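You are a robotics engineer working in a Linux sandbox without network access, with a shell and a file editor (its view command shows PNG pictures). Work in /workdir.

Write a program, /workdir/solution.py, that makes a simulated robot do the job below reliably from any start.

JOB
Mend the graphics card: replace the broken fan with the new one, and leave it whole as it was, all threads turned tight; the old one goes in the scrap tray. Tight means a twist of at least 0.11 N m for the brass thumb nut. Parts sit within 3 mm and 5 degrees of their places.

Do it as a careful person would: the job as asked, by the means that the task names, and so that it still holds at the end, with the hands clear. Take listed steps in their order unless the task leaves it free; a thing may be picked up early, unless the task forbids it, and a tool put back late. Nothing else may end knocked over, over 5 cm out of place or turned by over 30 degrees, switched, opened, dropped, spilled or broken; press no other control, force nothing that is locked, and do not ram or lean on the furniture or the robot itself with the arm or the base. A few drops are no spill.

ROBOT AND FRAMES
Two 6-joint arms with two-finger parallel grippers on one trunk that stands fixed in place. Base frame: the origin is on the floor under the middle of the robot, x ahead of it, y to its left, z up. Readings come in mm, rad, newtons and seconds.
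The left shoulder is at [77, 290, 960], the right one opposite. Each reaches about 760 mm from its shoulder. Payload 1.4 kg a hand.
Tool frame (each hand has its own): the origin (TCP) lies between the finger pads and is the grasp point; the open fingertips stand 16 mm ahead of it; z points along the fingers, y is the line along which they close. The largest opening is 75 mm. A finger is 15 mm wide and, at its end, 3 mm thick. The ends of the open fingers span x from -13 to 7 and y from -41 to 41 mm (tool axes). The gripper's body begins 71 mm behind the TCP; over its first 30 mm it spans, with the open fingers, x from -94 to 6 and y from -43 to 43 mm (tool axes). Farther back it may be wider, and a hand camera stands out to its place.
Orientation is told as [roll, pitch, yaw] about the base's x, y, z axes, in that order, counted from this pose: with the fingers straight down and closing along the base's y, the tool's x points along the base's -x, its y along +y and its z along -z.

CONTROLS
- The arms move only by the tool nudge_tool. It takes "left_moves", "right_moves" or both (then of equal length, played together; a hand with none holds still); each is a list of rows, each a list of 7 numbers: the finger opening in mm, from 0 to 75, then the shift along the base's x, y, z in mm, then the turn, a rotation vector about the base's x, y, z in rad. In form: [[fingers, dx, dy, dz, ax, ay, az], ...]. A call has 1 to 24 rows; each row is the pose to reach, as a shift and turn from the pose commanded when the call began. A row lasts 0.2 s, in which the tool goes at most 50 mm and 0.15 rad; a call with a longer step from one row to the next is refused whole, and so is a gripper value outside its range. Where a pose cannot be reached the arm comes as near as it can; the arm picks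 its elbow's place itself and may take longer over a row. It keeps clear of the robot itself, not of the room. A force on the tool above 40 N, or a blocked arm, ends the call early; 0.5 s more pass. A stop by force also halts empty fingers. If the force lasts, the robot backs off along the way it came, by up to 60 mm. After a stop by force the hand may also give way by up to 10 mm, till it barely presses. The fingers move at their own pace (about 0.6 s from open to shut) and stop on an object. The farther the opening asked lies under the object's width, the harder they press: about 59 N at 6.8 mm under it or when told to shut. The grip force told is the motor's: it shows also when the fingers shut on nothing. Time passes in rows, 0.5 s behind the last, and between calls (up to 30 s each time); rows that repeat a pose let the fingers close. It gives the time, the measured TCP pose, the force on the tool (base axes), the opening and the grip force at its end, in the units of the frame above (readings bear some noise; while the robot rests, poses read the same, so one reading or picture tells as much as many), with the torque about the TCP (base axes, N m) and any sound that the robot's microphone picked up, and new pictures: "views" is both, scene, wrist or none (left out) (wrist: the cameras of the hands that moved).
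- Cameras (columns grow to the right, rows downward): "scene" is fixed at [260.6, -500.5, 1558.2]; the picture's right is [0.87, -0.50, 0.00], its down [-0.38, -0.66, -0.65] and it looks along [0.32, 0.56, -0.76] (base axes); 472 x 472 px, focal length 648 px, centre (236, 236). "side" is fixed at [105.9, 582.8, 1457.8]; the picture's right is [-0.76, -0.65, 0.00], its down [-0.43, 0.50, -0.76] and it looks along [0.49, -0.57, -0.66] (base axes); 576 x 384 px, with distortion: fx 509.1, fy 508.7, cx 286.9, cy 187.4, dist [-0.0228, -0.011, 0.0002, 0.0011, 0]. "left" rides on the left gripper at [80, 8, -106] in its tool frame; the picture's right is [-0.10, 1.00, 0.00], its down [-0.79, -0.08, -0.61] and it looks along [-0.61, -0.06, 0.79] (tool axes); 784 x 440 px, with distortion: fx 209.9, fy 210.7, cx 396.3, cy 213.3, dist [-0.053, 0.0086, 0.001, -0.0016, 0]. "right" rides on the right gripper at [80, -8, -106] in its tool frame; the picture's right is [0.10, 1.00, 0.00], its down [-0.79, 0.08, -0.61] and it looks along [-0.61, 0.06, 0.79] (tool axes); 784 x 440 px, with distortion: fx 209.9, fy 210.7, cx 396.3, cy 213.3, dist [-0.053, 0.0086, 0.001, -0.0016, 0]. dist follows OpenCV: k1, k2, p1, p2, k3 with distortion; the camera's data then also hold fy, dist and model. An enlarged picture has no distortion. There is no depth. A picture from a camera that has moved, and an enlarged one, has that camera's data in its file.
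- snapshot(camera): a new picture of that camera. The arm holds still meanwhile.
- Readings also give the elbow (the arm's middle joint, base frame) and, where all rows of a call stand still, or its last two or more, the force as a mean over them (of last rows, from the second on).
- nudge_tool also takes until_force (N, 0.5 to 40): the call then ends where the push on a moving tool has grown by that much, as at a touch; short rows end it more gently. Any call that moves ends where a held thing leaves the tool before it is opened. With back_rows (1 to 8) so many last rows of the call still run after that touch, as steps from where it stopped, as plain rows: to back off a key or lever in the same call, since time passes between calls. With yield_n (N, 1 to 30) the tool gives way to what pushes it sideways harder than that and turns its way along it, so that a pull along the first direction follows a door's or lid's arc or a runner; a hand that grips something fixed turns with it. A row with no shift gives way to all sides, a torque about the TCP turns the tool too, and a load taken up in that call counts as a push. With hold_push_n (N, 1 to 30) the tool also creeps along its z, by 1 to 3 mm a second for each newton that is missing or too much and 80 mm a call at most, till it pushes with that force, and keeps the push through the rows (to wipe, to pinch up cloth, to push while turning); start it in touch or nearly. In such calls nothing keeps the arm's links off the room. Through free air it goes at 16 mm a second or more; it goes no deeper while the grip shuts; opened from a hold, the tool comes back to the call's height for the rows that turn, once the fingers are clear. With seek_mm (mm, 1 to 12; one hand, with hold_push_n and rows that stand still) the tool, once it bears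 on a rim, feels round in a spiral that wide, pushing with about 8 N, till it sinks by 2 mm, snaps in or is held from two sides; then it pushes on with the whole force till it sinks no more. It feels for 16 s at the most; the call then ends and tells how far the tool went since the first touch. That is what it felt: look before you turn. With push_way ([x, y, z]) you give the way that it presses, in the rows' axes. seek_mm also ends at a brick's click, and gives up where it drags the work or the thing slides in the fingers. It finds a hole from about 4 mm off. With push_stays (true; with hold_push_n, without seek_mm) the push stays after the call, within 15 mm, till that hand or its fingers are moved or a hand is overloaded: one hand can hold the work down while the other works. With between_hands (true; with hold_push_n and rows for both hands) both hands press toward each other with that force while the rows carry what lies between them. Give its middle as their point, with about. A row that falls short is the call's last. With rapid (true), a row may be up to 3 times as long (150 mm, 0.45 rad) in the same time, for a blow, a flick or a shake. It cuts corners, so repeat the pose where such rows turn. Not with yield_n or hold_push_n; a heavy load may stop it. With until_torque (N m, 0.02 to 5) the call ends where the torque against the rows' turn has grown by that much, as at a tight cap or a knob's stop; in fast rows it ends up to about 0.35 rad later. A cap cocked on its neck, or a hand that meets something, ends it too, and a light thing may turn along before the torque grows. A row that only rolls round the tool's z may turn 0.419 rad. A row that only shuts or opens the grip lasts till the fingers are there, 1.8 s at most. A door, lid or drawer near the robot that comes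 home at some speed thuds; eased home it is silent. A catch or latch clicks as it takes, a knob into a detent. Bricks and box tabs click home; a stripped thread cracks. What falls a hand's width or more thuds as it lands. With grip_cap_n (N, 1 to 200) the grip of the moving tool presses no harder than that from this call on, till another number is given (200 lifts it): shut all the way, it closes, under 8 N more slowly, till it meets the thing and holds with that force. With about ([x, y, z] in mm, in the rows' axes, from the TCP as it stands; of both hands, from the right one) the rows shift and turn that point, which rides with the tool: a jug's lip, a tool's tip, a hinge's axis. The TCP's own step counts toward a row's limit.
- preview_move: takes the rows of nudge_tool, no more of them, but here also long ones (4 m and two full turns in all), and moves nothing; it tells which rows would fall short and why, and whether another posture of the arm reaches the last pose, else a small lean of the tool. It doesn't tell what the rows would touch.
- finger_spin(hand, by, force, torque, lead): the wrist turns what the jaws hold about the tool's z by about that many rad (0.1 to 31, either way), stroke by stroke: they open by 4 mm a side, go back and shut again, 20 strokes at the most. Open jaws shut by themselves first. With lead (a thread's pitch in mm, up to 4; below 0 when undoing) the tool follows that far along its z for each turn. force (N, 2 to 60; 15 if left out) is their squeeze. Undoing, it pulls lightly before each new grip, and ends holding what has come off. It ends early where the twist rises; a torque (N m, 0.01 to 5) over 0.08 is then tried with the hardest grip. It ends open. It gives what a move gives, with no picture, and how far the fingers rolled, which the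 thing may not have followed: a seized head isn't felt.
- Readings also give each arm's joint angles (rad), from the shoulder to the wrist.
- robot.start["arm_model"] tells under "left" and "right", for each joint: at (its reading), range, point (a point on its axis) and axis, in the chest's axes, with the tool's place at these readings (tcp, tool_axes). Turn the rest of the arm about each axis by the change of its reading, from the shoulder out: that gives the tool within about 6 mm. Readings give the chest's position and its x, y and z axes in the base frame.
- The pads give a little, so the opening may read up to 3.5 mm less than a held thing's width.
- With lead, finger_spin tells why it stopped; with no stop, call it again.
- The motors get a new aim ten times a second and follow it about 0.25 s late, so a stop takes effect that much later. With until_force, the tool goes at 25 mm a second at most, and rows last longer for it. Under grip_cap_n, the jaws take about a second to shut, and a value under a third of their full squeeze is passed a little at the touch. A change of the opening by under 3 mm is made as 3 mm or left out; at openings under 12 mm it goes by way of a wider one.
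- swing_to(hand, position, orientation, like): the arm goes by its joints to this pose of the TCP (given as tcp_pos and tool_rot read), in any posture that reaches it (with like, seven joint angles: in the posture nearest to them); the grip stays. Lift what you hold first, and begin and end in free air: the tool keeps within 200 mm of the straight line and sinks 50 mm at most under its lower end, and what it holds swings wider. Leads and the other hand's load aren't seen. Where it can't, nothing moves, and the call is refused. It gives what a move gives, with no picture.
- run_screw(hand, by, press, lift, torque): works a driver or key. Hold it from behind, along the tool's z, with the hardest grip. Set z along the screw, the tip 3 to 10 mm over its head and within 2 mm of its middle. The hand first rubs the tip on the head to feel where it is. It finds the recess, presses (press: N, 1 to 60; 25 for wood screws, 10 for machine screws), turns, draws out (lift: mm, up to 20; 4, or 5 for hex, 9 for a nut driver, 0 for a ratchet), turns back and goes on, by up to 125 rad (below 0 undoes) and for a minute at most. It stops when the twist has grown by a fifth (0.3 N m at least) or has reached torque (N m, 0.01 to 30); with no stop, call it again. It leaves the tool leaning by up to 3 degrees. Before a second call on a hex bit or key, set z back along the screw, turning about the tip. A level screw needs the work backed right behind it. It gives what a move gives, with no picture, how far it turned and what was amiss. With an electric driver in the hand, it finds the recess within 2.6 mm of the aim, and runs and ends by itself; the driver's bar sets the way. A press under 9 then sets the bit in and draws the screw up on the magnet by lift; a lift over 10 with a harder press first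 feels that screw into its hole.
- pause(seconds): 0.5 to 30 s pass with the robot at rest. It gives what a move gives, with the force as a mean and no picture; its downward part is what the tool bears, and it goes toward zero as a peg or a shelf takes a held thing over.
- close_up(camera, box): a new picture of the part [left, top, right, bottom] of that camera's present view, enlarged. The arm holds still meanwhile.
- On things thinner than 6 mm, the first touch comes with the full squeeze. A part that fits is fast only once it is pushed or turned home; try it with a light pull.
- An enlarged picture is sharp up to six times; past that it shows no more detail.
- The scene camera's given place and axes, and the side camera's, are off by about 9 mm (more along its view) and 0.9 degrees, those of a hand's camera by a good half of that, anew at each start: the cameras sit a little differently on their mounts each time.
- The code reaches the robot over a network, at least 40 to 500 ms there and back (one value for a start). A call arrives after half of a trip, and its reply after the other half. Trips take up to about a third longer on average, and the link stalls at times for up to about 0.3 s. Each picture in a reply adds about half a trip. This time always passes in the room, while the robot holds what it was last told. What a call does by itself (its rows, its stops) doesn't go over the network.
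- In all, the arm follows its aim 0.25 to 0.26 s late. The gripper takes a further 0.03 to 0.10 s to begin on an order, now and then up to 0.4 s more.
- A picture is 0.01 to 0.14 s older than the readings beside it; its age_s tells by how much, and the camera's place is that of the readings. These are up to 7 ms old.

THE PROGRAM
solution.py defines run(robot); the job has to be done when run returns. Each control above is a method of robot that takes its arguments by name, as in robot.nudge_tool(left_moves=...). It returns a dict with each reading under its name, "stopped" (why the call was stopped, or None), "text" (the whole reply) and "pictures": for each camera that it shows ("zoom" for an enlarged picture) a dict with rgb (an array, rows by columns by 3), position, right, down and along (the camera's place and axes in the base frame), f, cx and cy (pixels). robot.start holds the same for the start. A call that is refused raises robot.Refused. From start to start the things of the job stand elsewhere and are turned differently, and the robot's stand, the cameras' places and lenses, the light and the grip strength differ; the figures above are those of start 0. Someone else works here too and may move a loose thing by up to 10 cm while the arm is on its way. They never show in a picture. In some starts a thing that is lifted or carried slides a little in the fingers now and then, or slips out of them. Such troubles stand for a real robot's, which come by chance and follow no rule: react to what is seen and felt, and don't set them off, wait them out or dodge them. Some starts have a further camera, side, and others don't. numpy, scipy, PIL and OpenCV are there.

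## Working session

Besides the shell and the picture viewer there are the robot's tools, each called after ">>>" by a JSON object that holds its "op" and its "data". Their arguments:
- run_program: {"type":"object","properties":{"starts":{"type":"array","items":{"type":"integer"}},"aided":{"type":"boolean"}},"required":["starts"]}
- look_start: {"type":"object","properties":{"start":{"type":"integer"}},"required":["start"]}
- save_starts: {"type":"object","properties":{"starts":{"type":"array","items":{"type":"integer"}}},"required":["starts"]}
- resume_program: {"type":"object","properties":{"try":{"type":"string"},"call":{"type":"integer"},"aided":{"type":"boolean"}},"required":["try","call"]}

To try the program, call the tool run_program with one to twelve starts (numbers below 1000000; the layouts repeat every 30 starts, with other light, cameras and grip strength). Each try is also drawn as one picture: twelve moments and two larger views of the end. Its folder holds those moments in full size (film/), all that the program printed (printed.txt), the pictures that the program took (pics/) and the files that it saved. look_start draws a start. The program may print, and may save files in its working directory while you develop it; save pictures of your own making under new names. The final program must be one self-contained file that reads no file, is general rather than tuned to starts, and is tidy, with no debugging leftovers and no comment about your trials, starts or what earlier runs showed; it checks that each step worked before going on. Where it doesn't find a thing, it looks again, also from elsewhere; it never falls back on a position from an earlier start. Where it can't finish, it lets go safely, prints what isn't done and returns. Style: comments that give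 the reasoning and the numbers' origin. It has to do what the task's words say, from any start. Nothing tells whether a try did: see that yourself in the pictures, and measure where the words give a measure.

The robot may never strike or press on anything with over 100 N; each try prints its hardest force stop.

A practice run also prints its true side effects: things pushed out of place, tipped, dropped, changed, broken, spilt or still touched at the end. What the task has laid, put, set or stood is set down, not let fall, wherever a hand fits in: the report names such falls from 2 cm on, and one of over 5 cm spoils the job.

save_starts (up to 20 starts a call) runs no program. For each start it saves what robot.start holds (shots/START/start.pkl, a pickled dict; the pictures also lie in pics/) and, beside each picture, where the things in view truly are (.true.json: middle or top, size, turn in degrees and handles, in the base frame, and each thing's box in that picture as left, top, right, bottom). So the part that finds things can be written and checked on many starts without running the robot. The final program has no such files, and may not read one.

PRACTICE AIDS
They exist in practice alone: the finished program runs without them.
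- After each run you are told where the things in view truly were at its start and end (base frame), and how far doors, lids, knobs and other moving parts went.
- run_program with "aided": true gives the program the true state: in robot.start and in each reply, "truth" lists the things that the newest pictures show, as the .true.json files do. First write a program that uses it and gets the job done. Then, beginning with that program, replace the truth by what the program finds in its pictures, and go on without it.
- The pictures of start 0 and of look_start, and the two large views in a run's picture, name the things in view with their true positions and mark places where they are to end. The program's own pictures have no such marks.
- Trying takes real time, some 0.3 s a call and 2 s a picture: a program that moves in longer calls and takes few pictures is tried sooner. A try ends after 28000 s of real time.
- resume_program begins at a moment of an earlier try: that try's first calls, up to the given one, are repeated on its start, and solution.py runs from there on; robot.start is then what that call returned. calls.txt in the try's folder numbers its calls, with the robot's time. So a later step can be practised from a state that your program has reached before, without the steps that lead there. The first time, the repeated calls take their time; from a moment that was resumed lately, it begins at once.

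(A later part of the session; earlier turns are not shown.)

```bash
cd /workdir && cat src/50_job.py
```

```text
# ---------------------------------------------------------------- the job

STROKE = 4.0           # the wrist's roll allows 4.2 rad about a vertical axis
ROLL_FRICTION = 0.075  # the twist that is read while the wrist turns freely
TIGHT = 0.175          # 0.11 N m are asked; the rest covers the readings' noise of 0.025 N m
STEP = 0.15            # once a nut is seated, a turn this long adds about 0.055 N m
PRESS = 10             # aiming so much too low presses with about 6 N, and the mat holds the card


class Repair(Bench):
    """The steps of the repair. Each can be begun again after a trouble."""

    def __init__(self, robot):
        super().__init__(robot)
        self.home = None  # where the card lay, if it had to be moved
        self.counter_drag = np.zeros(2)

    def survey(self):
        wanted = [self.card, self.card.new_fan, self.tray]
        self.park_both()
        for arm in self.arms:
            if not arm.camera.calibrate():
                self.travel(arm, self.viewpoints(arm)[3])
                if not arm.camera.calibrate():
                    raise Trouble(f"the {arm.side} camera does not show the fingers")
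        for thing in wanted:
            thing.missing = thing.pose is None
        for arm in self.arms[::-1]:
            for viewpoint in self.viewpoints(arm)[:2]:
                self.look_round(arm, viewpoint, wanted)
        self.find(wanted)

    # ---- the card's place

    def workable(self, pose):
        """Whether the left hand can turn all round both studs of a card that lies here. The nuts
        need the hand upright, and that reaches only about 470 mm from the arm's foot."""
        arm, others = self.left, self.lying(self.card)
        hand = np.concatenate(hand_points(Nut.opening))
        for nut in self.card.nuts:
            poses = [self.over_nut(nut, roll, pose) for roll in np.linspace(-STROKE / 2, STROKE / 2, 7)]
            if not 0.5 < arm.chain.stretch(poses[3]) < 0.96:
                return False
            if self.ground.headroom(np.concatenate([apply(p, hand) for p in poses]), others, CLEARANCE) < 5:
                return False
        return True

    def bring_card_near(self):
        card, arm = self.card, self.left
        if not self.workable(card.pose):
            for margin, turns in ((ELBOW_ROOM, (0, -20, 20, -45, 45)), (5, np.arange(-90, 91, 15))):
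                spots = self.spots(card, card.pose[:3, 3], yaw_of(card.pose) + np.array(turns) * DEG, margin)
                # 15 mm more than it takes allows for where the card comes to lie.
                good = (spot for spot in spots if self.workable(spot) and self.workable(at(15) @ spot))
                goals = list(itertools.islice(good, 6))
                if goals and self.plan(card, card.pose, goals, self.arms)[0] < np.inf:
                    break
            if self.home is None:
                self.home = level(card.pose, TABLE + card.height)
            self.set_down(*self.fetch(card, goals, self.arms))
        # Views of the card from widely different postures calibrate the arm for the fine work.
        for x, z, roll in ((0, 100, 0), (-50, 60, -1.5), (50, 60, 1.5)):
            place = card.pose @ at(x, 0, z)
            self.travel(self.left, at(*place[:3, 3], self.left.chain.bearing(place[:3, 3]) + roll) @ DOWN)
            self.locate(self.left, card)

    def put_card_back(self):
        if self.home is not None:
            self.set_down(*self.fetch(self.card, [self.home], self.arms))

    # ---- parts on the card

    def look_on_card(self, part):
        """See the card and a part over it in one picture, so that the arm's errors drop out.
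        Gives the part's pose."""
        arm, card = self.left, self.card
        pose = arm.pose @ part.in_hand if arm.held else card.pose @ part.seat
        view = arm.camera.close_up(np.r_[apply(card.pose, card.body(5)), apply(pose, part.body(5))])
        if arm.held:
            pose = arm.pose @ part.in_hand if self.look_in_hand(arm, view) else None
        elif not isinstance(part, Nut):  # a nut on its stud is kept track of by counting its turns
            fit = self.match(view, part, [pose], 7.5)
            pose = view.pose @ fit.pose if fit else None
        if pose is not None:
            view = view.without(part.covers(view, inv(view.pose) @ pose))
            fit = self.match(view, card, [level(card.pose) @ at(yaw=turn) for turn in (0, -0.05, 0.05)], 7.5)
            if fit:
                card.put(view.pose @ fit.pose)
                return pose
        self.locate(arm, card, stray=4)
        raise Trouble(f"the {part.name} is not seen clearly on the card")

    def seats(self, part):
        """The poses in which a part fits the card. The shroud goes on the way it came off."""
        ways = 1 if part is self.card.shroud else part.ways
        return [part.seat @ at(yaw=2 * np.pi * way / ways) for way in range(ways)]

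    def outlook(self, nut, seat):
        """How well the hand's camera sees the card while it brings the nut to this seat. From
        beyond the card's end, the fingers hide most of it."""
        tool = self.card.pose @ seat @ inv(nut.in_hand)
        inward, roll = tool[:3, 0] @ (self.card.pose - tool)[:3, 3] / STUD_X, abs(self.left.chain.roll(tool))
        return min(inward, 0.6) - 0.1 * roll if roll < STROKE / 2 - 0.1 else -np.inf

    def gauge(self, nut, seat):
        """Stand the held nut on the shroud, beside its stud. Its distance from the camera, which
        so small a thing shows poorly, is then that of the shroud."""
        arm, card = self.left, self.card

        def beside(z):
            return card.pose @ at(0, 19, z) @ seat @ inv(nut.in_hand)  # the fingers clear the stud by 4 mm

        self.travel(arm, beside(nut.clear + 14))
        self.look_on_card(nut)
        arm.move(beside(nut.clear + 4))
        arm.settle(beside(nut.clear + 4), ROUGH)
        arm.move(beside(-6), 2)
        self.look_on_card(nut)
        seen = inv(card.pose) @ arm.pose @ nut.in_hand
        eye = apply(inv(card.pose), arm.camera.pose[:3, 3])
        nut.in_hand = inv(arm.pose) @ card.pose @ along_ray(eye, seen, nut.middle, nut.height / 2)

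    def lower_onto_pins(self, part, depth):
        """Fetch a part and lower it over its pins, till it stands depth above its seat."""
        arm, card = self.left, self.card
        _, goal = self.fetch(part, [card.pose @ seat for seat in self.seats(part)], [arm], LEANS[:1])
        seat = inv(card.pose) @ goal
        # The pins' chamfers catch about 1.3 mm; the heading may use 0.5 mm of that at the ends.
        slack = np.array([0.6, 1.5, 1.5 * DEG, 0.5 / part.high[0] if part.period else 0.1])

        def above(z):
            return card.pose @ seat @ at(z=z) @ inv(part.in_hand)

        if isinstance(part, Nut):
            seat = max(self.seats(part), key=functools.partial(self.outlook, part))
            self.gauge(part, seat)
        self.travel(arm, above(part.clear + 16))
        self.look_on_card(part)
        taken = part.in_hand
        arm.move(above(part.clear + 6), 6)
        for shift in ((0, 0), (0, 0), (1, 0), (-1, 0), (0, 1), (0, -1)):
            for _ in range(8):
                self.look_on_card(part)
                slid = untwist(inv(taken) @ part.in_hand)
                if np.linalg.norm(slid[3:5]) > 6 * DEG or (not part.period and np.linalg.norm(slid[:3]) > 2):
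                    raise Trouble(f"the {part.name} has slid in the fingers")
                # It starts 2.5 mm up the slanted way that passes through the pins' tips.
                bottom = apply(part.in_hand, (0, 0, -part.height))
                slant = arm.slant(bottom)
                start = at(*(2.5 * slant + arm.pose[:2, :2] @ shift)) @ above(part.clear + 2.5)
                if not arm.settle(start, slack, bottom, 2, slant):
                    break
            arm.dip(6)
            arm.move(above(depth - 5), 1.5)
            self.look_on_card(part)
            if (inv(card.pose @ seat) @ arm.pose @ part.in_hand)[2, 3] < depth + 1.7:
                return
            arm.move(at(z=5) @ arm.pose, 2)
        raise Trouble(f"the {part.name} does not go onto its pins")

    def fit(self, part):
        arm, card = self.left, self.card
        self.lower_onto_pins(part, 0)
        self.let_go(arm)
        arm.move(at(z=28) @ arm.pose, 5)
        part.fitted = True
        try:
            seen = self.look_on_card(part)
            off = min((untwist(inv(card.pose @ seat) @ seen) for seat in self.seats(part)), key=lambda d: abs(d[5]))
            if np.linalg.norm(off[:3]) > 2 or np.linalg.norm(off[3:]) > 3 * DEG:
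                part.put(seen)
                raise Trouble(f"the {part.name} does not sit right")
        except Trouble:
            part.fitted = False
            raise

    def note_shroud_seat(self):
        """The shroud has a millimetre of play on its studs, and from now on the studs are found
        mostly by its outline. So see where it has come to lie on the board."""
        card, shroud = self.card, self.card.shroud
        self.locate(self.left, card)
        view = self.view_of(self.left.camera, card, apply(card.pose, card.body(5)))
        top = Fit(view, shroud.edges, inv(view.pose) @ card.pose, (3, 3, 3, 0.03, 0.03, 0.03), (3, 2, 2))
        board = Fit(view, card.round_shroud, top.pose, (0.6, 0.6, 0.01, 1e-4, 1e-4, 0.5 * DEG), (5, 4, 3, 2, 2))
        shroud.seat = inv(board.pose) @ top.pose

    def take_off(self, part):
        arm = self.left
        if part.fitted and isinstance(part, Nut):
            self.unscrew(part)
        elif part.fitted or self.card.distance(apply(part.pose, part.underside())).min() < 5:
            self.fetch(part, [part.pose], [arm], LEANS[:1])
        if arm.held:
            self.put_aside(arm)

    def scrap_old_fan(self):
        fan, tray = self.card.old_fan, self.tray

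        def middle(yaw):
            return at(*apply(tray.pose, (0, 0, tray.floor + fan.height)), yaw)

        arm, goal = self.fetch(fan, [middle(yaw) for yaw in np.arange(12) * 30 * DEG], self.arms)
        self.travel(arm, at(z=40) @ goal @ inv(fan.in_hand))
        self.locate(arm, tray)
        self.set_down(arm, middle(yaw_of(goal)))
        self.locate(arm, fan)
        if tray.distance(apply(fan.pose, fan.body(3))).max() > 0:
            raise Trouble("the broken fan is not inside the tray")

    # ---- the nuts

    def over_nut(self, nut, roll, card_pose=None):
        """The tool's pose on a nut on its stud, turned so far from the arm's bearing."""
        top = (self.card.pose if card_pose is None else card_pose) @ nut.seat @ at(z=nut.rise)
        return top @ nut.grip(self.left.chain.bearing(top[:3, 3]) + roll - yaw_of(top), 0)

    def take_hold(self, nut, roll):
        """Shut the fingers on a nut on its stud, at this roll."""
        arm, goal = self.left, self.over_nut(nut, roll)
        if np.linalg.norm(gap_between(goal, arm.pose)[:3]) < 15:
            # The fingertips are only 6 mm over the shroud, so they swing back 5 mm higher.
            rolls = np.linspace(arm.chain.roll(arm.pose), roll, 13)
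            back = [at(z=5) @ self.over_nut(nut, r) for r in rolls]
            arm.follow(back + [at(z=2) @ goal, goal], nut.opening, rapid=True)
            self.look_on_card(nut)
            # A stroke ends some mm off its start and drags the card; the next one aims against that.
            dragged = (self.over_nut(nut, roll) - goal)[:2, 3]
            self.counter_drag = np.clip(self.counter_drag - 0.7 * dragged, -4, 4)
        else:
            self.travel(arm, at(z=30) @ goal, nut.opening)
            self.locate(arm, self.card)
            arm.settle(at(z=30) @ self.over_nut(nut, roll), ROUGH)
            arm.move(self.over_nut(nut, roll), 5)
            self.look_on_card(nut)
        arm.settle(self.over_nut(nut, roll), (1.2, 1.5, 1.5 * DEG, 3 * DEG))
        arm.fingers(0)
        if arm.gap < nut.width / 2:
            nut.fitted, nut.missing = False, True
            raise Trouble(f"the {nut.name} is not on its stud")

    def turn_nut(self, nut, angle, press=0.0):
        """Turn about the stud with shut fingers, following the thread and aiming press mm lower."""
        arm, stud, start = self.left, self.card.pose @ nut.seat, self.left.pose
        climb = nut.pitch / (2 * np.pi)
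        turns = np.linspace(0, angle, int(abs(angle) / 0.23) + 3)[1:]
        poses = [at(*(abs(turn) / STROKE * self.counter_drag)) @ stud @ at(z=turn * climb - press, yaw=turn)
                 @ inv(stud) @ start for turn in turns]
        arm.follow(poses, rapid=True)
        if not self.grips(arm, nut):
            raise Trouble(f"the fingers are not on the {nut.name}")
        turned = arm.chain.roll(arm.pose) - arm.chain.roll(start)
        nut.rise = np.clip(nut.rise + climb * turned, 0, nut.thread + 0.4)

    def lifts_off(self, nut):
        """Try a light pull: either the nut leaves its stud, or the card's end comes along."""
        arm, card = self.left, self.card
        self.look_on_card(nut)
        held, stud, pull = arm.pose, card.pose @ nut.seat, 0
        for _ in range(3):  # the card's weight holds the soft arm back by up to 7 mm
            lift = arm.pose[2, 3] - held[2, 3]
            if lift < 9:
                pull += 12 - lift
                arm.move(at(z=pull) @ held, 1.5)
        view = self.view_of(arm.camera, card, apply(card.pose, card.body(12)))
        fit = self.match(view, card, [card.pose, at(z=5) @ card.pose], 7.5)
        if not fit or (view.pose @ fit.pose @ nut.seat)[2, 3] > stud[2, 3] + 4:
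            arm.move(at(z=-3) @ held, 1.5)
            return False
        nut.put(arm.pose @ inv(held) @ stud @ at(z=nut.thread))
        self.hold(arm, nut)
        arm.move(at(z=10) @ arm.pose, 3)
        return True

    def unscrew(self, nut):
        self.counter_drag = np.zeros(2)
        for _ in range(16):  # the thread takes ten strokes of 0.5 mm
            self.take_hold(nut, -STROKE / 2)
            if nut.rise < 0.2:
                self.turn_nut(nut, 6 * STEP, PRESS)
            self.turn_nut(nut, STROKE / 2 - self.left.chain.roll(self.left.pose))
            if nut.rise > nut.thread + 0.2 and self.lifts_off(nut):
                return
        raise Trouble(f"the {nut.name} does not come off")

    def stroke_makes_tight(self, nut):
        """Screw the nut on as far as the wrist goes, unless it comes tight before that.

        A long turn would strip a tight nut or take the card round with it, so the last of the
        thread goes in short steps, and the twist is read after each."""
        arm, twists = self.left, []
        while (rest := arm.chain.roll(arm.pose) + STROKE / 2) > STEP:
            free = (nut.rise - 0.12) * 2 * np.pi / nut.pitch
            if free > STEP:
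                self.turn_nut(nut, -min(rest, free), press=1)
                continue
            self.turn_nut(nut, -STEP, PRESS)
            twists.append(arm.reading("wrist_torque")[2] - ROLL_FRICTION)
            # Where the card slips first, the mean of five readings is sure with less to spare.
            if sum(twists[-2:]) / 2 > TIGHT or sum(twists[-5:]) / 5 > TIGHT - 0.035:
                return True
            if sum(twist > 0.07 for twist in twists) > 10:
                raise Trouble(f"the {nut.name} bears only {np.mean(twists[-5:]):.2f} N m")
        return False

    def screw_on(self, nut):
        arm, self.counter_drag = self.left, np.zeros(2)
        if nut.fitted:
            self.take_hold(nut, STROKE / 2)
        else:
            self.lower_onto_pins(nut, nut.thread)
            arm.held = nut.in_hand = None
            nut.fitted, nut.rise = True, nut.thread
        for _ in range(16):
            if self.stroke_makes_tight(nut):
                arm.move(at(z=30) @ arm.pose, 5, nut.opening)
                return
            self.take_hold(nut, STROKE / 2)
        raise Trouble(f"the {nut.name} does not come tight")

    # ---- all of it

    def steps(self):
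        card = self.card
        return [("find the card, the new fan and the tray", self.survey),
                ("bring the card within reach", self.bring_card_near),
                *((f"take off the {part.name}", functools.partial(self.take_off, part))
                  for part in (*card.nuts, card.shroud)),
                ("put the broken fan in the scrap tray", self.scrap_old_fan),
                *((f"fit the {part.name}", functools.partial(self.fit, part))
                  for part in (card.new_fan, card.shroud)),
                ("see how the shroud sits", self.note_shroud_seat),
                *((f"screw on the {nut.name}", functools.partial(self.screw_on, nut)) for nut in card.nuts),
                ("put the card back", self.put_card_back),
                ("take the hands clear", self.park_both)]

    def attempt(self, name, step):
        for tries in range(6):
            try:
                if tries:
                    self.recover()
                step()
                return True
            except Trouble as why:
                print(f"Trying to {name}: {why}.")
        return False

    def give_up(self):
        """Put down what is held and take the hands clear, as far as that can be done."""
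        for thing in self.things:
            thing.missing = False
        with contextlib.suppress(Trouble):
            self.recover()
        for arm in self.arms:
            with contextlib.suppress(Trouble):
                if arm.held:  # no free spot took it, so it stays on whatever lies below
                    arm.touch_down()
                    self.let_go(arm)
                    arm.move(at(z=HOVER) @ arm.pose)
                self.park(arm)


def run(robot):
    repair = Repair(robot)
    steps = repair.steps()
    for done, (name, step) in enumerate(steps):
        if not repair.attempt(name, step):
            repair.give_up()
            print("Not done:", "; ".join(name for name, _ in steps[done:]))
            return
    print("The fan is replaced, both nuts are tight, and the broken fan is in the scrap tray.")
```

```bash
cd /workdir && cat dev/hooks.py dev/o2.py b.sh f.sh seg.sh st.py ed.py; ls runs | tail -20
```

```text
# ---- development hooks
import pickle, time, zlib, base64, io, traceback
LOG=[]; TRUTH={}; CK={}; BASE=[0]; VERB=1
np.set_printoptions(suppress=True,linewidth=200,precision=2)
def show(six): return (np.array(six)*[1,1,1,57.3,57.3,57.3]).round(1)
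def now(): return LOG and next((l[2]['time_s'] for l in LOG[::-1] if 'time_s' in l[2]),0)
def P(*a): print(f'[{BASE[0]+len(LOG)} {now()}]',*a,file=TRACE,flush=True)
TRACE=open('trace.txt','w')
_call=Link.call
def _logged(self,name,**kw):
    t0=time.time(); o=_call(self,name,**kw); kw['real']=(t0,time.time())
    slim=dict(o); slim['pictures']={n:{k:v for k,v in p.items() if k!='rgb'} for n,p in (o.get('pictures') or {}).items()}
    LOG.append((name,kw,slim))
    for t in o.get('truth') or []:
        if 'centre' in t: TRUTH.setdefault(t['name'],{})[BASE[0]+len(LOG)]=TRUTH.get(t['name'],{}).get(BASE[0]+len(LOG),[])+[t]
    ex=[l for l in o['text'].split('\n') if name!='close_up' and name!='snapshot' and not l.startswith(('left_','right_','chest','time','left joints allow','right joints allow'))]
    if o.get('stopped') or ex: P('   reply',o.get('stopped'),ex)
    return o
Link.call=_logged
def truth(thing):
    n={'card':'fan shroud' if JOB[0].card.shroud.fitted else 'graphics card','shroud':'fan shroud'}.get(thing.name,'brass thumb nut' if isinstance(thing,Nut) else thing.name)
    d=TRUTH.get(n); 
    if not d: return ''
    k=max(d); return f'truth@{k} '+' '.join(str([*[int(x) for x in t['centre']],int(t['yaw']),t['tilt']]) for t in d[k])
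def pshow(p): return np.r_[p[:3,3],yaw_of(p)/DEG,tilt_of(p)/DEG].round(1)
_view=HandCamera.view
def _view2(self,reply):
    v=_view(self,reply); LOG[-1][1].update(pose=v.pose,X=self.seat,gap=self.arm.gap,tool=self.arm.pose,fits=[]); v.log=LOG[-1][1]; return v
HandCamera.view=_view2
_search=search
def search(view,model,guesses,spread,span,step,keep=3):
    t=time.time(); f=_search(view,model,guesses,spread,span,step,keep); th=model.__self__
    ok=th.recognised(f,.45 if span<10 else .55); mid=guesses[len(guesses)//2] if len(guesses)>5 else guesses[0]
    P(f'     fit {th.name[-12:]} span {span} n {f.count}/{f.shown.sum()} {f.share:.2f}','' if ok else 'FAIL',show(untwist(inv(mid)@f.pose)),f'{time.time()-t:.1f}s')
    if hasattr(view,'log'): view.log['fits'].append(dict(name=th.name,pose=f.pose,guess=mid,edges=f.edges.points,agreed=f.agreed,shown=f.shown,ok=ok,fitted=[p.fitted for p in JOB[0].card.parts]))
    return f
def wrap_(cls,name,before=None,after=None):
    f=getattr(cls,name)
    def g(self,*a,**k):
        if before: before(self,*a,**k)
        r=f(self,*a,**k)
        if after: after(self,r,*a,**k)
        return r
    setattr(cls,name,g)
def state(a): return f"F {a.reading('contact_force')} T {a.reading('wrist_torque')} gap {a.gap} lead {np.degrees(a.lead).round(1)}"
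wrap_(HandCamera,'calibrate',after=lambda s,r:P('  hand-eye',s.name,r,show(untwist(inv(s.seat_as_told)@s.seat))))
wrap_(Bench,'scan',after=lambda s,r,c,v,t:P('  scan',c.name,t.name,r,pshow(t.pose) if r else '',truth(t)))
wrap_(Bench,'note',after=lambda s,r,a,t,f:P('   saw',t.name,pshow(t.pose),'learnt' if a.landmark is t else '',truth(t)))
wrap_(Bench,'pick',before=lambda s,a,t,g:P('  pick',a.side,t.name,'lean',round(tilt_of(g@DOWN)/DEG),'roll',round(a.chain.roll(t.pose@g),2),'stretch',round(a.chain.stretch(t.pose@g),3),'strain',round(s.strain(a,t.pose@g,t))),after=lambda s,r,a,t,g:P('  picked',pshow(a.pose@t.in_hand),state(a)))
wrap_(Bench,'set_down',before=lambda s,a,g:P('  set_down',a.side,a.held.name,pshow(g)))
wrap_(Bench,'let_go',before=lambda s,a:P('  let_go',pshow(a.pose@a.held.in_hand),state(a)))
wrap_(Bench,'travel',after=lambda s,r,a,g,o=None:P('   travelled',a.side,g[:3,3].round(),'miss',show(gap_between(g,a.pose))))
wrap_(Arm,'settle',after=lambda s,r,g,sl,p=(0,0,0),*a,**k:P('   settle',r,show(gap_between(g@at(*p),s.pose@at(*p)))))
wrap_(Repair,'take_hold',after=lambda s,r,n,*a:P('   rise pred',round(n.rise,2),'stud',(s.card.pose@n.seat)[:2,3].round(1),'yaw',pshow(s.card.pose)[3:],'cd',s.counter_drag.round(1),truth(n)))
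wrap_(Repair,'note_shroud_seat',after=lambda s,r:P('  shroud seat',show(untwist(s.card.shroud.seat))))
wrap_(Repair,'lifts_off',after=lambda s,r,n:P('  lifts_off',r))
wrap_(Arm,'dip',before=lambda s,d:setattr(s,'p0',s.pose),after=lambda s,r,d:P('   dip',show(gap_between(s.pose,s.p0)),'slant',s.slant((0,0,20))))
wrap_(Repair,'turn_nut',after=lambda s,r,*a,**k:P('   turned',np.array([*a[1:],*k.values()]),'rise',round(a[0].rise,2),'roll',round(s.left.chain.roll(s.left.pose),2),state(s.left)))
wrap_(Repair,'look_on_card',after=lambda s,r,p:(s.left.held or not isinstance(p,Nut)) and P('   on card',p.name[-12:],show(untwist(inv(s.card.pose@p.seat)@r)),truth(p)))
JOB=[None]
class _P(pickle.Pickler):
    def persistent_id(self,o):
        if isinstance(o,type) and globals().get(o.__name__) is o: return ('class',o.__name__)
        if o is JOB[0].left.link.robot: return ('robot',0)
        if isinstance(o,np.ndarray) and o.shape[:2] in((440,784),(443,784),(472,472),(384,576)): return ('none',0)
def checkpoint(name):
    b=io.BytesIO(); _P(b).dump(JOB[0]); CK[BASE[0]+len(LOG)]=(name,zlib.compress(b.getvalue())); P('CHECKPOINT',name)
def restore(text,robot):
    class U(pickle.Unpickler):
        def persistent_load(self,p): return {'class':lambda:globals()[p[1]],'robot':lambda:robot,'none':lambda:None}[p[0]]()
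    return U(io.BytesIO(zlib.decompress(base64.b64decode(text)))).load()
def save(): pickle.dump(LOG,open('log.pkl','wb')); pickle.dump(CK,open('ck.pkl','wb'))
_attempt=Repair.attempt; SKIP=[None]; STOP=[None]; _print=print
class Enough(BaseException): pass
def _attempt2(self,name,step):
    if SKIP[0] and SKIP[0]!=name: return True
    SKIP[0]=None; checkpoint(name)
    if STOP[0] and STOP[0] in name: raise Enough()
    def traced():
        try: step()
        except Trouble as w: P('TROUBLE',w); raise
    return _attempt(self,name,traced)
Repair.attempt=_attempt2
_init=Repair.__init__; RESUME=[None]
def _init2(self,robot):
    if RESUME[0]:
        BASE[0],SKIP[0],text=RESUME[0]; self.__dict__.update(restore(text,robot).__dict__); self.left.link.readings=robot.start if 'left_tcp_pos' in robot.start else self.left.link.readings
    else: _init(self,robot)
    JOB[0]=self
Repair.__init__=_init2
_run=run
def run(robot):
    t=time.time()
    try: _run(robot)
    except Enough: pass
    except Exception: traceback.print_exc(file=TRACE); print(traceback.format_exc()[-900:])
    finally: save(); print('calls',len(LOG),'sim',now(),'real',round(time.time()-t))
import pickle,sys,glob,time,numpy as np
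exec(''.join(open(f).read() for f in sorted(glob.glob('/workdir/src/*.py'))))
np.set_printoptions(suppress=True,linewidth=190,precision=2)
def load(run):
    import glob
    return pickle.load(open(glob.glob(f'/workdir/runs/{run}*')[0]+'/log.pkl','rb'))
def rp(o,side):
    r,p,y=o[side+'_tool_rot']; return frame(rot([0,0,y])@rot([0,p,0])@rot([r,0,0]),o[side+'_tcp_pos'])@DOWN
def exact(L,side='left'):
    st=L[0][2]; ch=Chain(st['arm_model'][side],st['chest position']); C=rp(st,side); out=[]
    rq=lambda o:ch.inverse(rp(o,side),np.array(o[side+'_joint angles'])[Chain.JOINTS])[0]
    q=rq(st); c=q
    for i,(n,k,o) in enumerate(L):
        if n!='nudge_tool' or side+'_moves' not in k: continue
        r=k[side+'_moves'][-1]; C=frame(rot(r[4:])@C[:3,:3],C[:3,3]+r[1:4]); q1=rq(o)
        if o['stopped']: C=rp(o,side)
        c1=ch.inverse(C,q1)[0]; out.append(dict(i=i,n=len(k[side+'_moves']),q0=q,q1=q1,c0=c,c1=c1,o=o,k=k)); q,c=q1,c1
    return ch,out
from PIL import Image, ImageDraw
def view(L,i,hide=True):
    n,k,o=L[i]; v=View(list(o['pictures'].values())[0]); v.pose=k['pose']
    if hide: v=v.without(np.max([v.area(apply(inv(k['X']),o)) for o in finger_outlines(k['gap'])],0))
    v.k=k; v.truth=o.get('truth'); return v
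def ortho(v,T,z,ur,vr,s=6,grid=10,gain=1.5):
    """T: thing->camera"""
    u,w=np.meshgrid(np.arange(ur[0],ur[1],1/s),np.arange(vr[1],vr[0],-1/s))
    P=apply(T,np.stack([u,w,0*u+z],-1)); im=cv2.remap(v.rgb,v.project(P).astype(np.float32),None,cv2.INTER_CUBIC)
    im=Image.fromarray((255*np.clip(im/255*gain,0,1)**.8).astype(np.uint8)); d=ImageDraw.Draw(im)
    for x in range(int(np.ceil(ur[0]/grid))*grid,ur[1],grid):
        d.text(((x-ur[0])*s-6,0),str(x),fill=(255,255,0))
        for y in range(int(np.ceil(vr[0]/grid))*grid,vr[1],grid):
            px,py=(x-ur[0])*s,(vr[1]-y)*s; d.line([px-2,py,px+2,py],fill=(255,0,255)); d.line([px,py-2,px,py+2],fill=(255,0,255))
    for y in range(int(np.ceil(vr[0]/grid))*grid,vr[1],grid): d.text((0,(vr[1]-y)*s-5),str(y),fill=(255,255,0))
    return im
def overlay(v,fits,gain=1.4,scale=1):
    im=Image.fromarray((255*np.clip(v.rgb/255*gain,0,1)**.8).astype(np.uint8))
    if scale!=1: im=im.resize((int(im.width*scale),int(im.height*scale)),Image.LANCZOS)
    d=ImageDraw.Draw(im)
    for f in fits:
        sp=(v.project(apply(f.pose,f.edges.points))+.5)*scale-.5
        for p,a,s in zip(sp,f.agreed,f.shown):
            if s: d.ellipse([p[0]-1,p[1]-1,p[0]+1,p[1]+1],fill=(0,255,0) if a else (255,0,0))
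    return im
def sheet(ims,cols,out='/workdir/m.png',scale=1):
    if scale!=1: ims=[i.resize((int(i.width*scale),int(i.height*scale)),Image.LANCZOS) for i in ims]
    w=max(i.width for i in ims);h=max(i.height for i in ims); S=Image.new('RGB',(w*cols,h*-(-len(ims)//cols)))
    for k,i in enumerate(ims): S.paste(i,((k%cols)*w,(k//cols)*h))
    S.save(out)
def show(six): return (np.array(six)*[1,1,1,57.3,57.3,57.3]).round(2)
from scipy.optimize import least_squares
def bundle(views,poses,model,p,free,reaches=(5,3,2,2),fixpose=False,spread=(20,20,20,.1,.1,.1)):
    """model(p,eye,k)->Edges ; point count must not depend on p"""
    p=dict(p)
    for reach in reaches:
        data=[]
        for k,(v,T) in enumerate(zip(views,poses)):
            eye=inv(T)[:3,3]; n,f,g,s=match_edges(v,model(p,eye,k).moved(T),reach); data.append((eye,n,f,g))
        def res(x):
            q=dict(p); q.update({a:p[a]+x[i] for i,a in enumerate(free)}); r=[x[:len(free)]*.02]
            for k,(v,T,(eye,n,f,g)) in enumerate(zip(views,poses,data)):
                d=x[len(free)+6*k:][:6]; r.append(d/np.array(spread)*.3)
                r.append(np.sum((v.project(apply(T@twist(d),model(q,eye,k).points))-f)*n,1)[g])
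            return np.concatenate(r)
        s=least_squares(res,np.zeros(len(free)+6*len(views)),loss='cauchy',f_scale=max(.4,reach/5),x_scale=np.r_[[1]*len(free),[1,1,1,.01,.01,.01]*len(views)],max_nfev=12)
        p.update({a:p[a]+s.x[i] for i,a in enumerate(free)}); poses=[T@twist(s.x[len(free)+6*k:][:6]) for k,T in enumerate(poses)]
    sd=np.sqrt(np.diag(np.linalg.inv(s.jac.T@s.jac)))*.4
    print('median res',np.median(abs(s.fun)).round(2),{a:f'{p[a]:.2f}~{sd[i]:.2f}' for i,a in enumerate(free)}); return p,poses
def seg(a,b,darker,colour,n):
    a,b=np.array(a,float),np.array(b,float); return Edges(a+np.outer((np.arange(n)+.5)/n,b-a),(b-a)/np.linalg.norm(b-a),darker,colour)
def rundir(run): return glob.glob(f'/workdir/runs/{run}*')[0]
_L={}
def V(run,n,base=0,hide=True):
    """view of call n (as numbered in trace.txt)"""
    L=_L.setdefault(run,None) or load(run); _L[run]=L
    name,k,o=L[n-1-base]; key,p=next(iter(o['pictures'].items()))
    idx=sum(1 for l in L[:n-base] if l[2].get('pictures'))
    f=[sorted((x for x in glob.glob(f'{rundir(run)}/pics/*.png') if not x.split('/')[-1].startswith('000')),key=lambda x:int(x.split('/')[-1].split('_')[0]))[idx-1-sum(1 for l in L if l[2].get('pictures'))]]
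    p=dict(p,rgb=np.array(Image.open(f[0]).convert('RGB'))); v=View(p)
    if 'pose' in k:
        v.pose=k['pose']
        if hide: v=v.without(np.max([v.area(apply(inv(k['X']),o)) for o in finger_outlines(k['gap'])],0))
    v.k=k; v.truth=o.get('truth'); return v
class F_:
    def __init__(s,d): s.pose=d['pose']; s.edges=Edges(d['edges'],0,0,0); s.agreed=d['agreed']; s.shown=d['shown']
def pic(run,n,base=0,h=600,gain=1.3):
    v=V(run,n,base); im=overlay(v,[F_(d) for d in v.k.get('fits',[])],gain,h/v.height); ImageDraw.Draw(im).text((4,4),f'{run} {n}',fill=(255,255,0)); return im
def moves(run,side='left'):
    L=load(run); n=int(run.split('start')[1]); st=pickle.load(open(f"/workdir/shots/{n%30}/start.pkl",'rb'))
    ch=Chain(st['arm_model'][side],st['chest position']); out=[]
    rq=lambda o:ch.inverse(rp(o,side),np.array(o[side+'_joint angles'])[Chain.JOINTS])[0]
    o0=st if n<30 else None
    first=True
    for i,(n_,k,o) in enumerate(L):
        if n_!='nudge_tool' or side+'_moves' not in k: continue
        if o0 is None: return ch,None
        if first: C=rp(o0,side); q=c=rq(o0); first=False
        r=k[side+'_moves'][-1]; C=frame(rot(r[4:])@C[:3,:3],C[:3,3]+r[1:4]); q1=rq(o)
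        if o['stopped']: C=rp(o,side)
        c1=ch.inverse(C,q1)[0]; out.append(dict(i=i+1,n=len(k[side+'_moves']),q0=q,q1=q1,c0=c,c1=c1,o=o,k=k)); q,c=q1,c1
    return ch,out
def story(run,a,b,base=0,near=None):
    L=load(run)
    for i in range(a-1-base,b-base):
        n,k,o=L[i]; T=[t for t in o.get('truth') or [] if 'centre' in t]
        f=lambda t:f"{[int(x) for x in t['centre']]} {int(t['yaw'])}/{t['tilt']}"
        nuts=[t for t in T if 'nut' in t['name']]; card=[t for t in T if t['name']=='graphics card']
        if n=='nudge_tool' and 'left_moves' in k:
            p=np.array(o['left_tcp_pos']); nuts.sort(key=lambda t:np.linalg.norm(t['centre']-p))
            print(i+1+base,f"{len(k['left_moves']):2d}r",o['time_s'],p,'q7',o['left_joint angles'][6],'gap',o['left_finger_gap'],'F',o['left_contact_force'],'Tz',o['left_wrist_torque'][2],'| nut',f(nuts[0]) if nuts else '','card',f(card[0]) if card else '',o['stopped'] or '',[x for x in o if 'sound' in x or 'hear' in x])
def twists(run,a,b,base=0):
    L=load(run); out=[]; last=None
    for i in range(a-1-base,b-base):
        n,k,o=L[i]
        if n!='nudge_tool' or 'left_moves' not in k or o['left_finger_gap']>20: continue
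        T=[t for t in o.get('truth') or [] if 'centre' in t]; p=np.array(o['left_tcp_pos'])
        nuts=sorted([t for t in T if 'nut' in t['name']],key=lambda t:np.linalg.norm(t['centre']-p)); card=[t for t in T if t['name']=='graphics card']
        if len(k['left_moves'])>1:
            out.append(f"\n{i+1+base} hand {np.degrees(o['left_tool_rot'][2]):.1f} nut {nuts[0]['yaw']:.0f} card {card[0]['yaw']:.0f} gap {o['left_finger_gap']} Tz {o['left_wrist_torque'][2]}" if nuts and card else '')
        else: out.append(f"({np.degrees(o['left_tool_rot'][2]):.1f} {o['left_wrist_torque'][2]})")
    print(*out)
import io,zlib
def ck(run,name):
    C=pickle.load(open(rundir(run)+'/ck.pkl','rb')); n=[k for k,(a,b) in C.items() if name in a][0]
    class U(pickle.Unpickler):
        def persistent_load(self,p): return {'class':lambda:globals()[p[1]],'robot':lambda:None,'none':lambda:None}[p[0]]()
    return U(io.BytesIO(zlib.decompress(C[n][1]))).load()
def groundmap(J,extra=()):
    g=J.ground; im=np.zeros(g.mat.shape+(3,),np.uint8); im[...,0]=g.mat*100; im[...,1]=g.open*100; im[...,2]=(g.room>25)*200
    for t in J.lying(): im[t.distance(g.GRID)==0]=255
    for p in extra: im[g.cells(p)]=(255,0,0)
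    return Image.fromarray(im[::-1,::-1]).resize((1000,640),0)
#!/bin/bash
# b.sh [dev file] [run folder prefix, call]  : development build
cd /workdir; cat src/*.py dev/hooks.py > solution.py
[ -n "$1" ] && [ "$1" != - ] && cat dev/$1.py >> solution.py
if [ -n "$2" ]; then python3 - "$2" "$3" >> solution.py <<'P'
import pickle,sys,glob,base64
ck=pickle.load(open(glob.glob(f'/workdir/runs/{sys.argv[1]}*')[0]+'/ck.pkl','rb')); n=int(sys.argv[2]); name,b=ck[n]
print(f'RESUME[0]=({n},{name!r},{base64.b64encode(b)!r})')
P
fi
python3 -c "import ast;ast.parse(open('solution.py').read())"; wc solution.py
#!/bin/bash
grep -v "fit \|travelled\|settle" runs/$1/trace.txt | cut -c1-${2:-165}
#!/bin/bash
awk -F'[][ ]' -v a=$2 -v b=$3 '$2>=a && $2<=b' /workdir/runs/$1/trace.txt | grep -v "${4:-settle}" | sed 's/ lead .*//' | cut -c1-${5:-160}
import sys,re,glob
for r in sorted(glob.glob(f'/workdir/runs/{sys.argv[1]}*')):
    L=open(r+'/trace.txt').read().split('\n'); print('==',r.split('/')[-1]); tw=[]; last=None; dip=None; looks=0
    for l in L:
        if 'CHECKPOINT' in l or 'TROUBLE' in l or 'rise pred' in l:
            if tw: print('     Tz',' '.join(tw),'| Fz',fz); tw=[]
            if 'TROUBLE' in l: print(l[:130])
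        if 'turned [-0.15' in l:
            m=re.search(r'roll (\S+) F \[.*, (\S+)\] T \[.*, (\S+)\]',l); tw.append(m[3][1:] if m[3][0]=='0' else m[3]); fz=m[2]+' roll '+m[1]
        m=re.search(r'\[(\d+) .*on card (.*?) \[(.*?)\]',l)
        if m:
            v=[float(x) for x in m[3].split()]; looks+=1
            if dip: print(f'   {m[1]} {m[2][-6:]} looks {looks} pre',last[:3],'dip',dip,'post',v[:3],'IN' if v[2]<(6.4 if m[2][-3:] in('end','ket') else 1.7) else 'miss'); dip=None; looks=0
            last=v
        m=re.search(r'dip \[(.*?)\]',l)
        if m: dip=[float(x) for x in m[1].split()][:3]
        if 'shroud seat' in l or 'lifts_off False' in l: print(l[:80])
A='src/20_arm.py'; J='src/50_job.py'; T='src/15_things.py'; H='src/40_hands.py'; G='src/30_table.py'; VV='src/10_vision.py'; K='dev/hooks.py'
def sub(f,a,b,cnt=1):
    s=open(f).read(); assert s.count(a)>=1,(f,a); open(f,'w').write(s.replace(a,b,cnt))
def between(f,a,b,new):
    s=open(f).read(); i=s.index(a); j=s.index(b,i) if b else len(s); open(f,'w').write(s[:i]+new+s[j:])
019_start21
019_start3
020_start0
020_start14
020_start21
020_start3
020_start5
020_start7
021_start0
021_start3
021_start5
021_start7
022_start61
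022_start62
022_start64
022_start66
022_start68
022_start69
022_start70
022_start71
```

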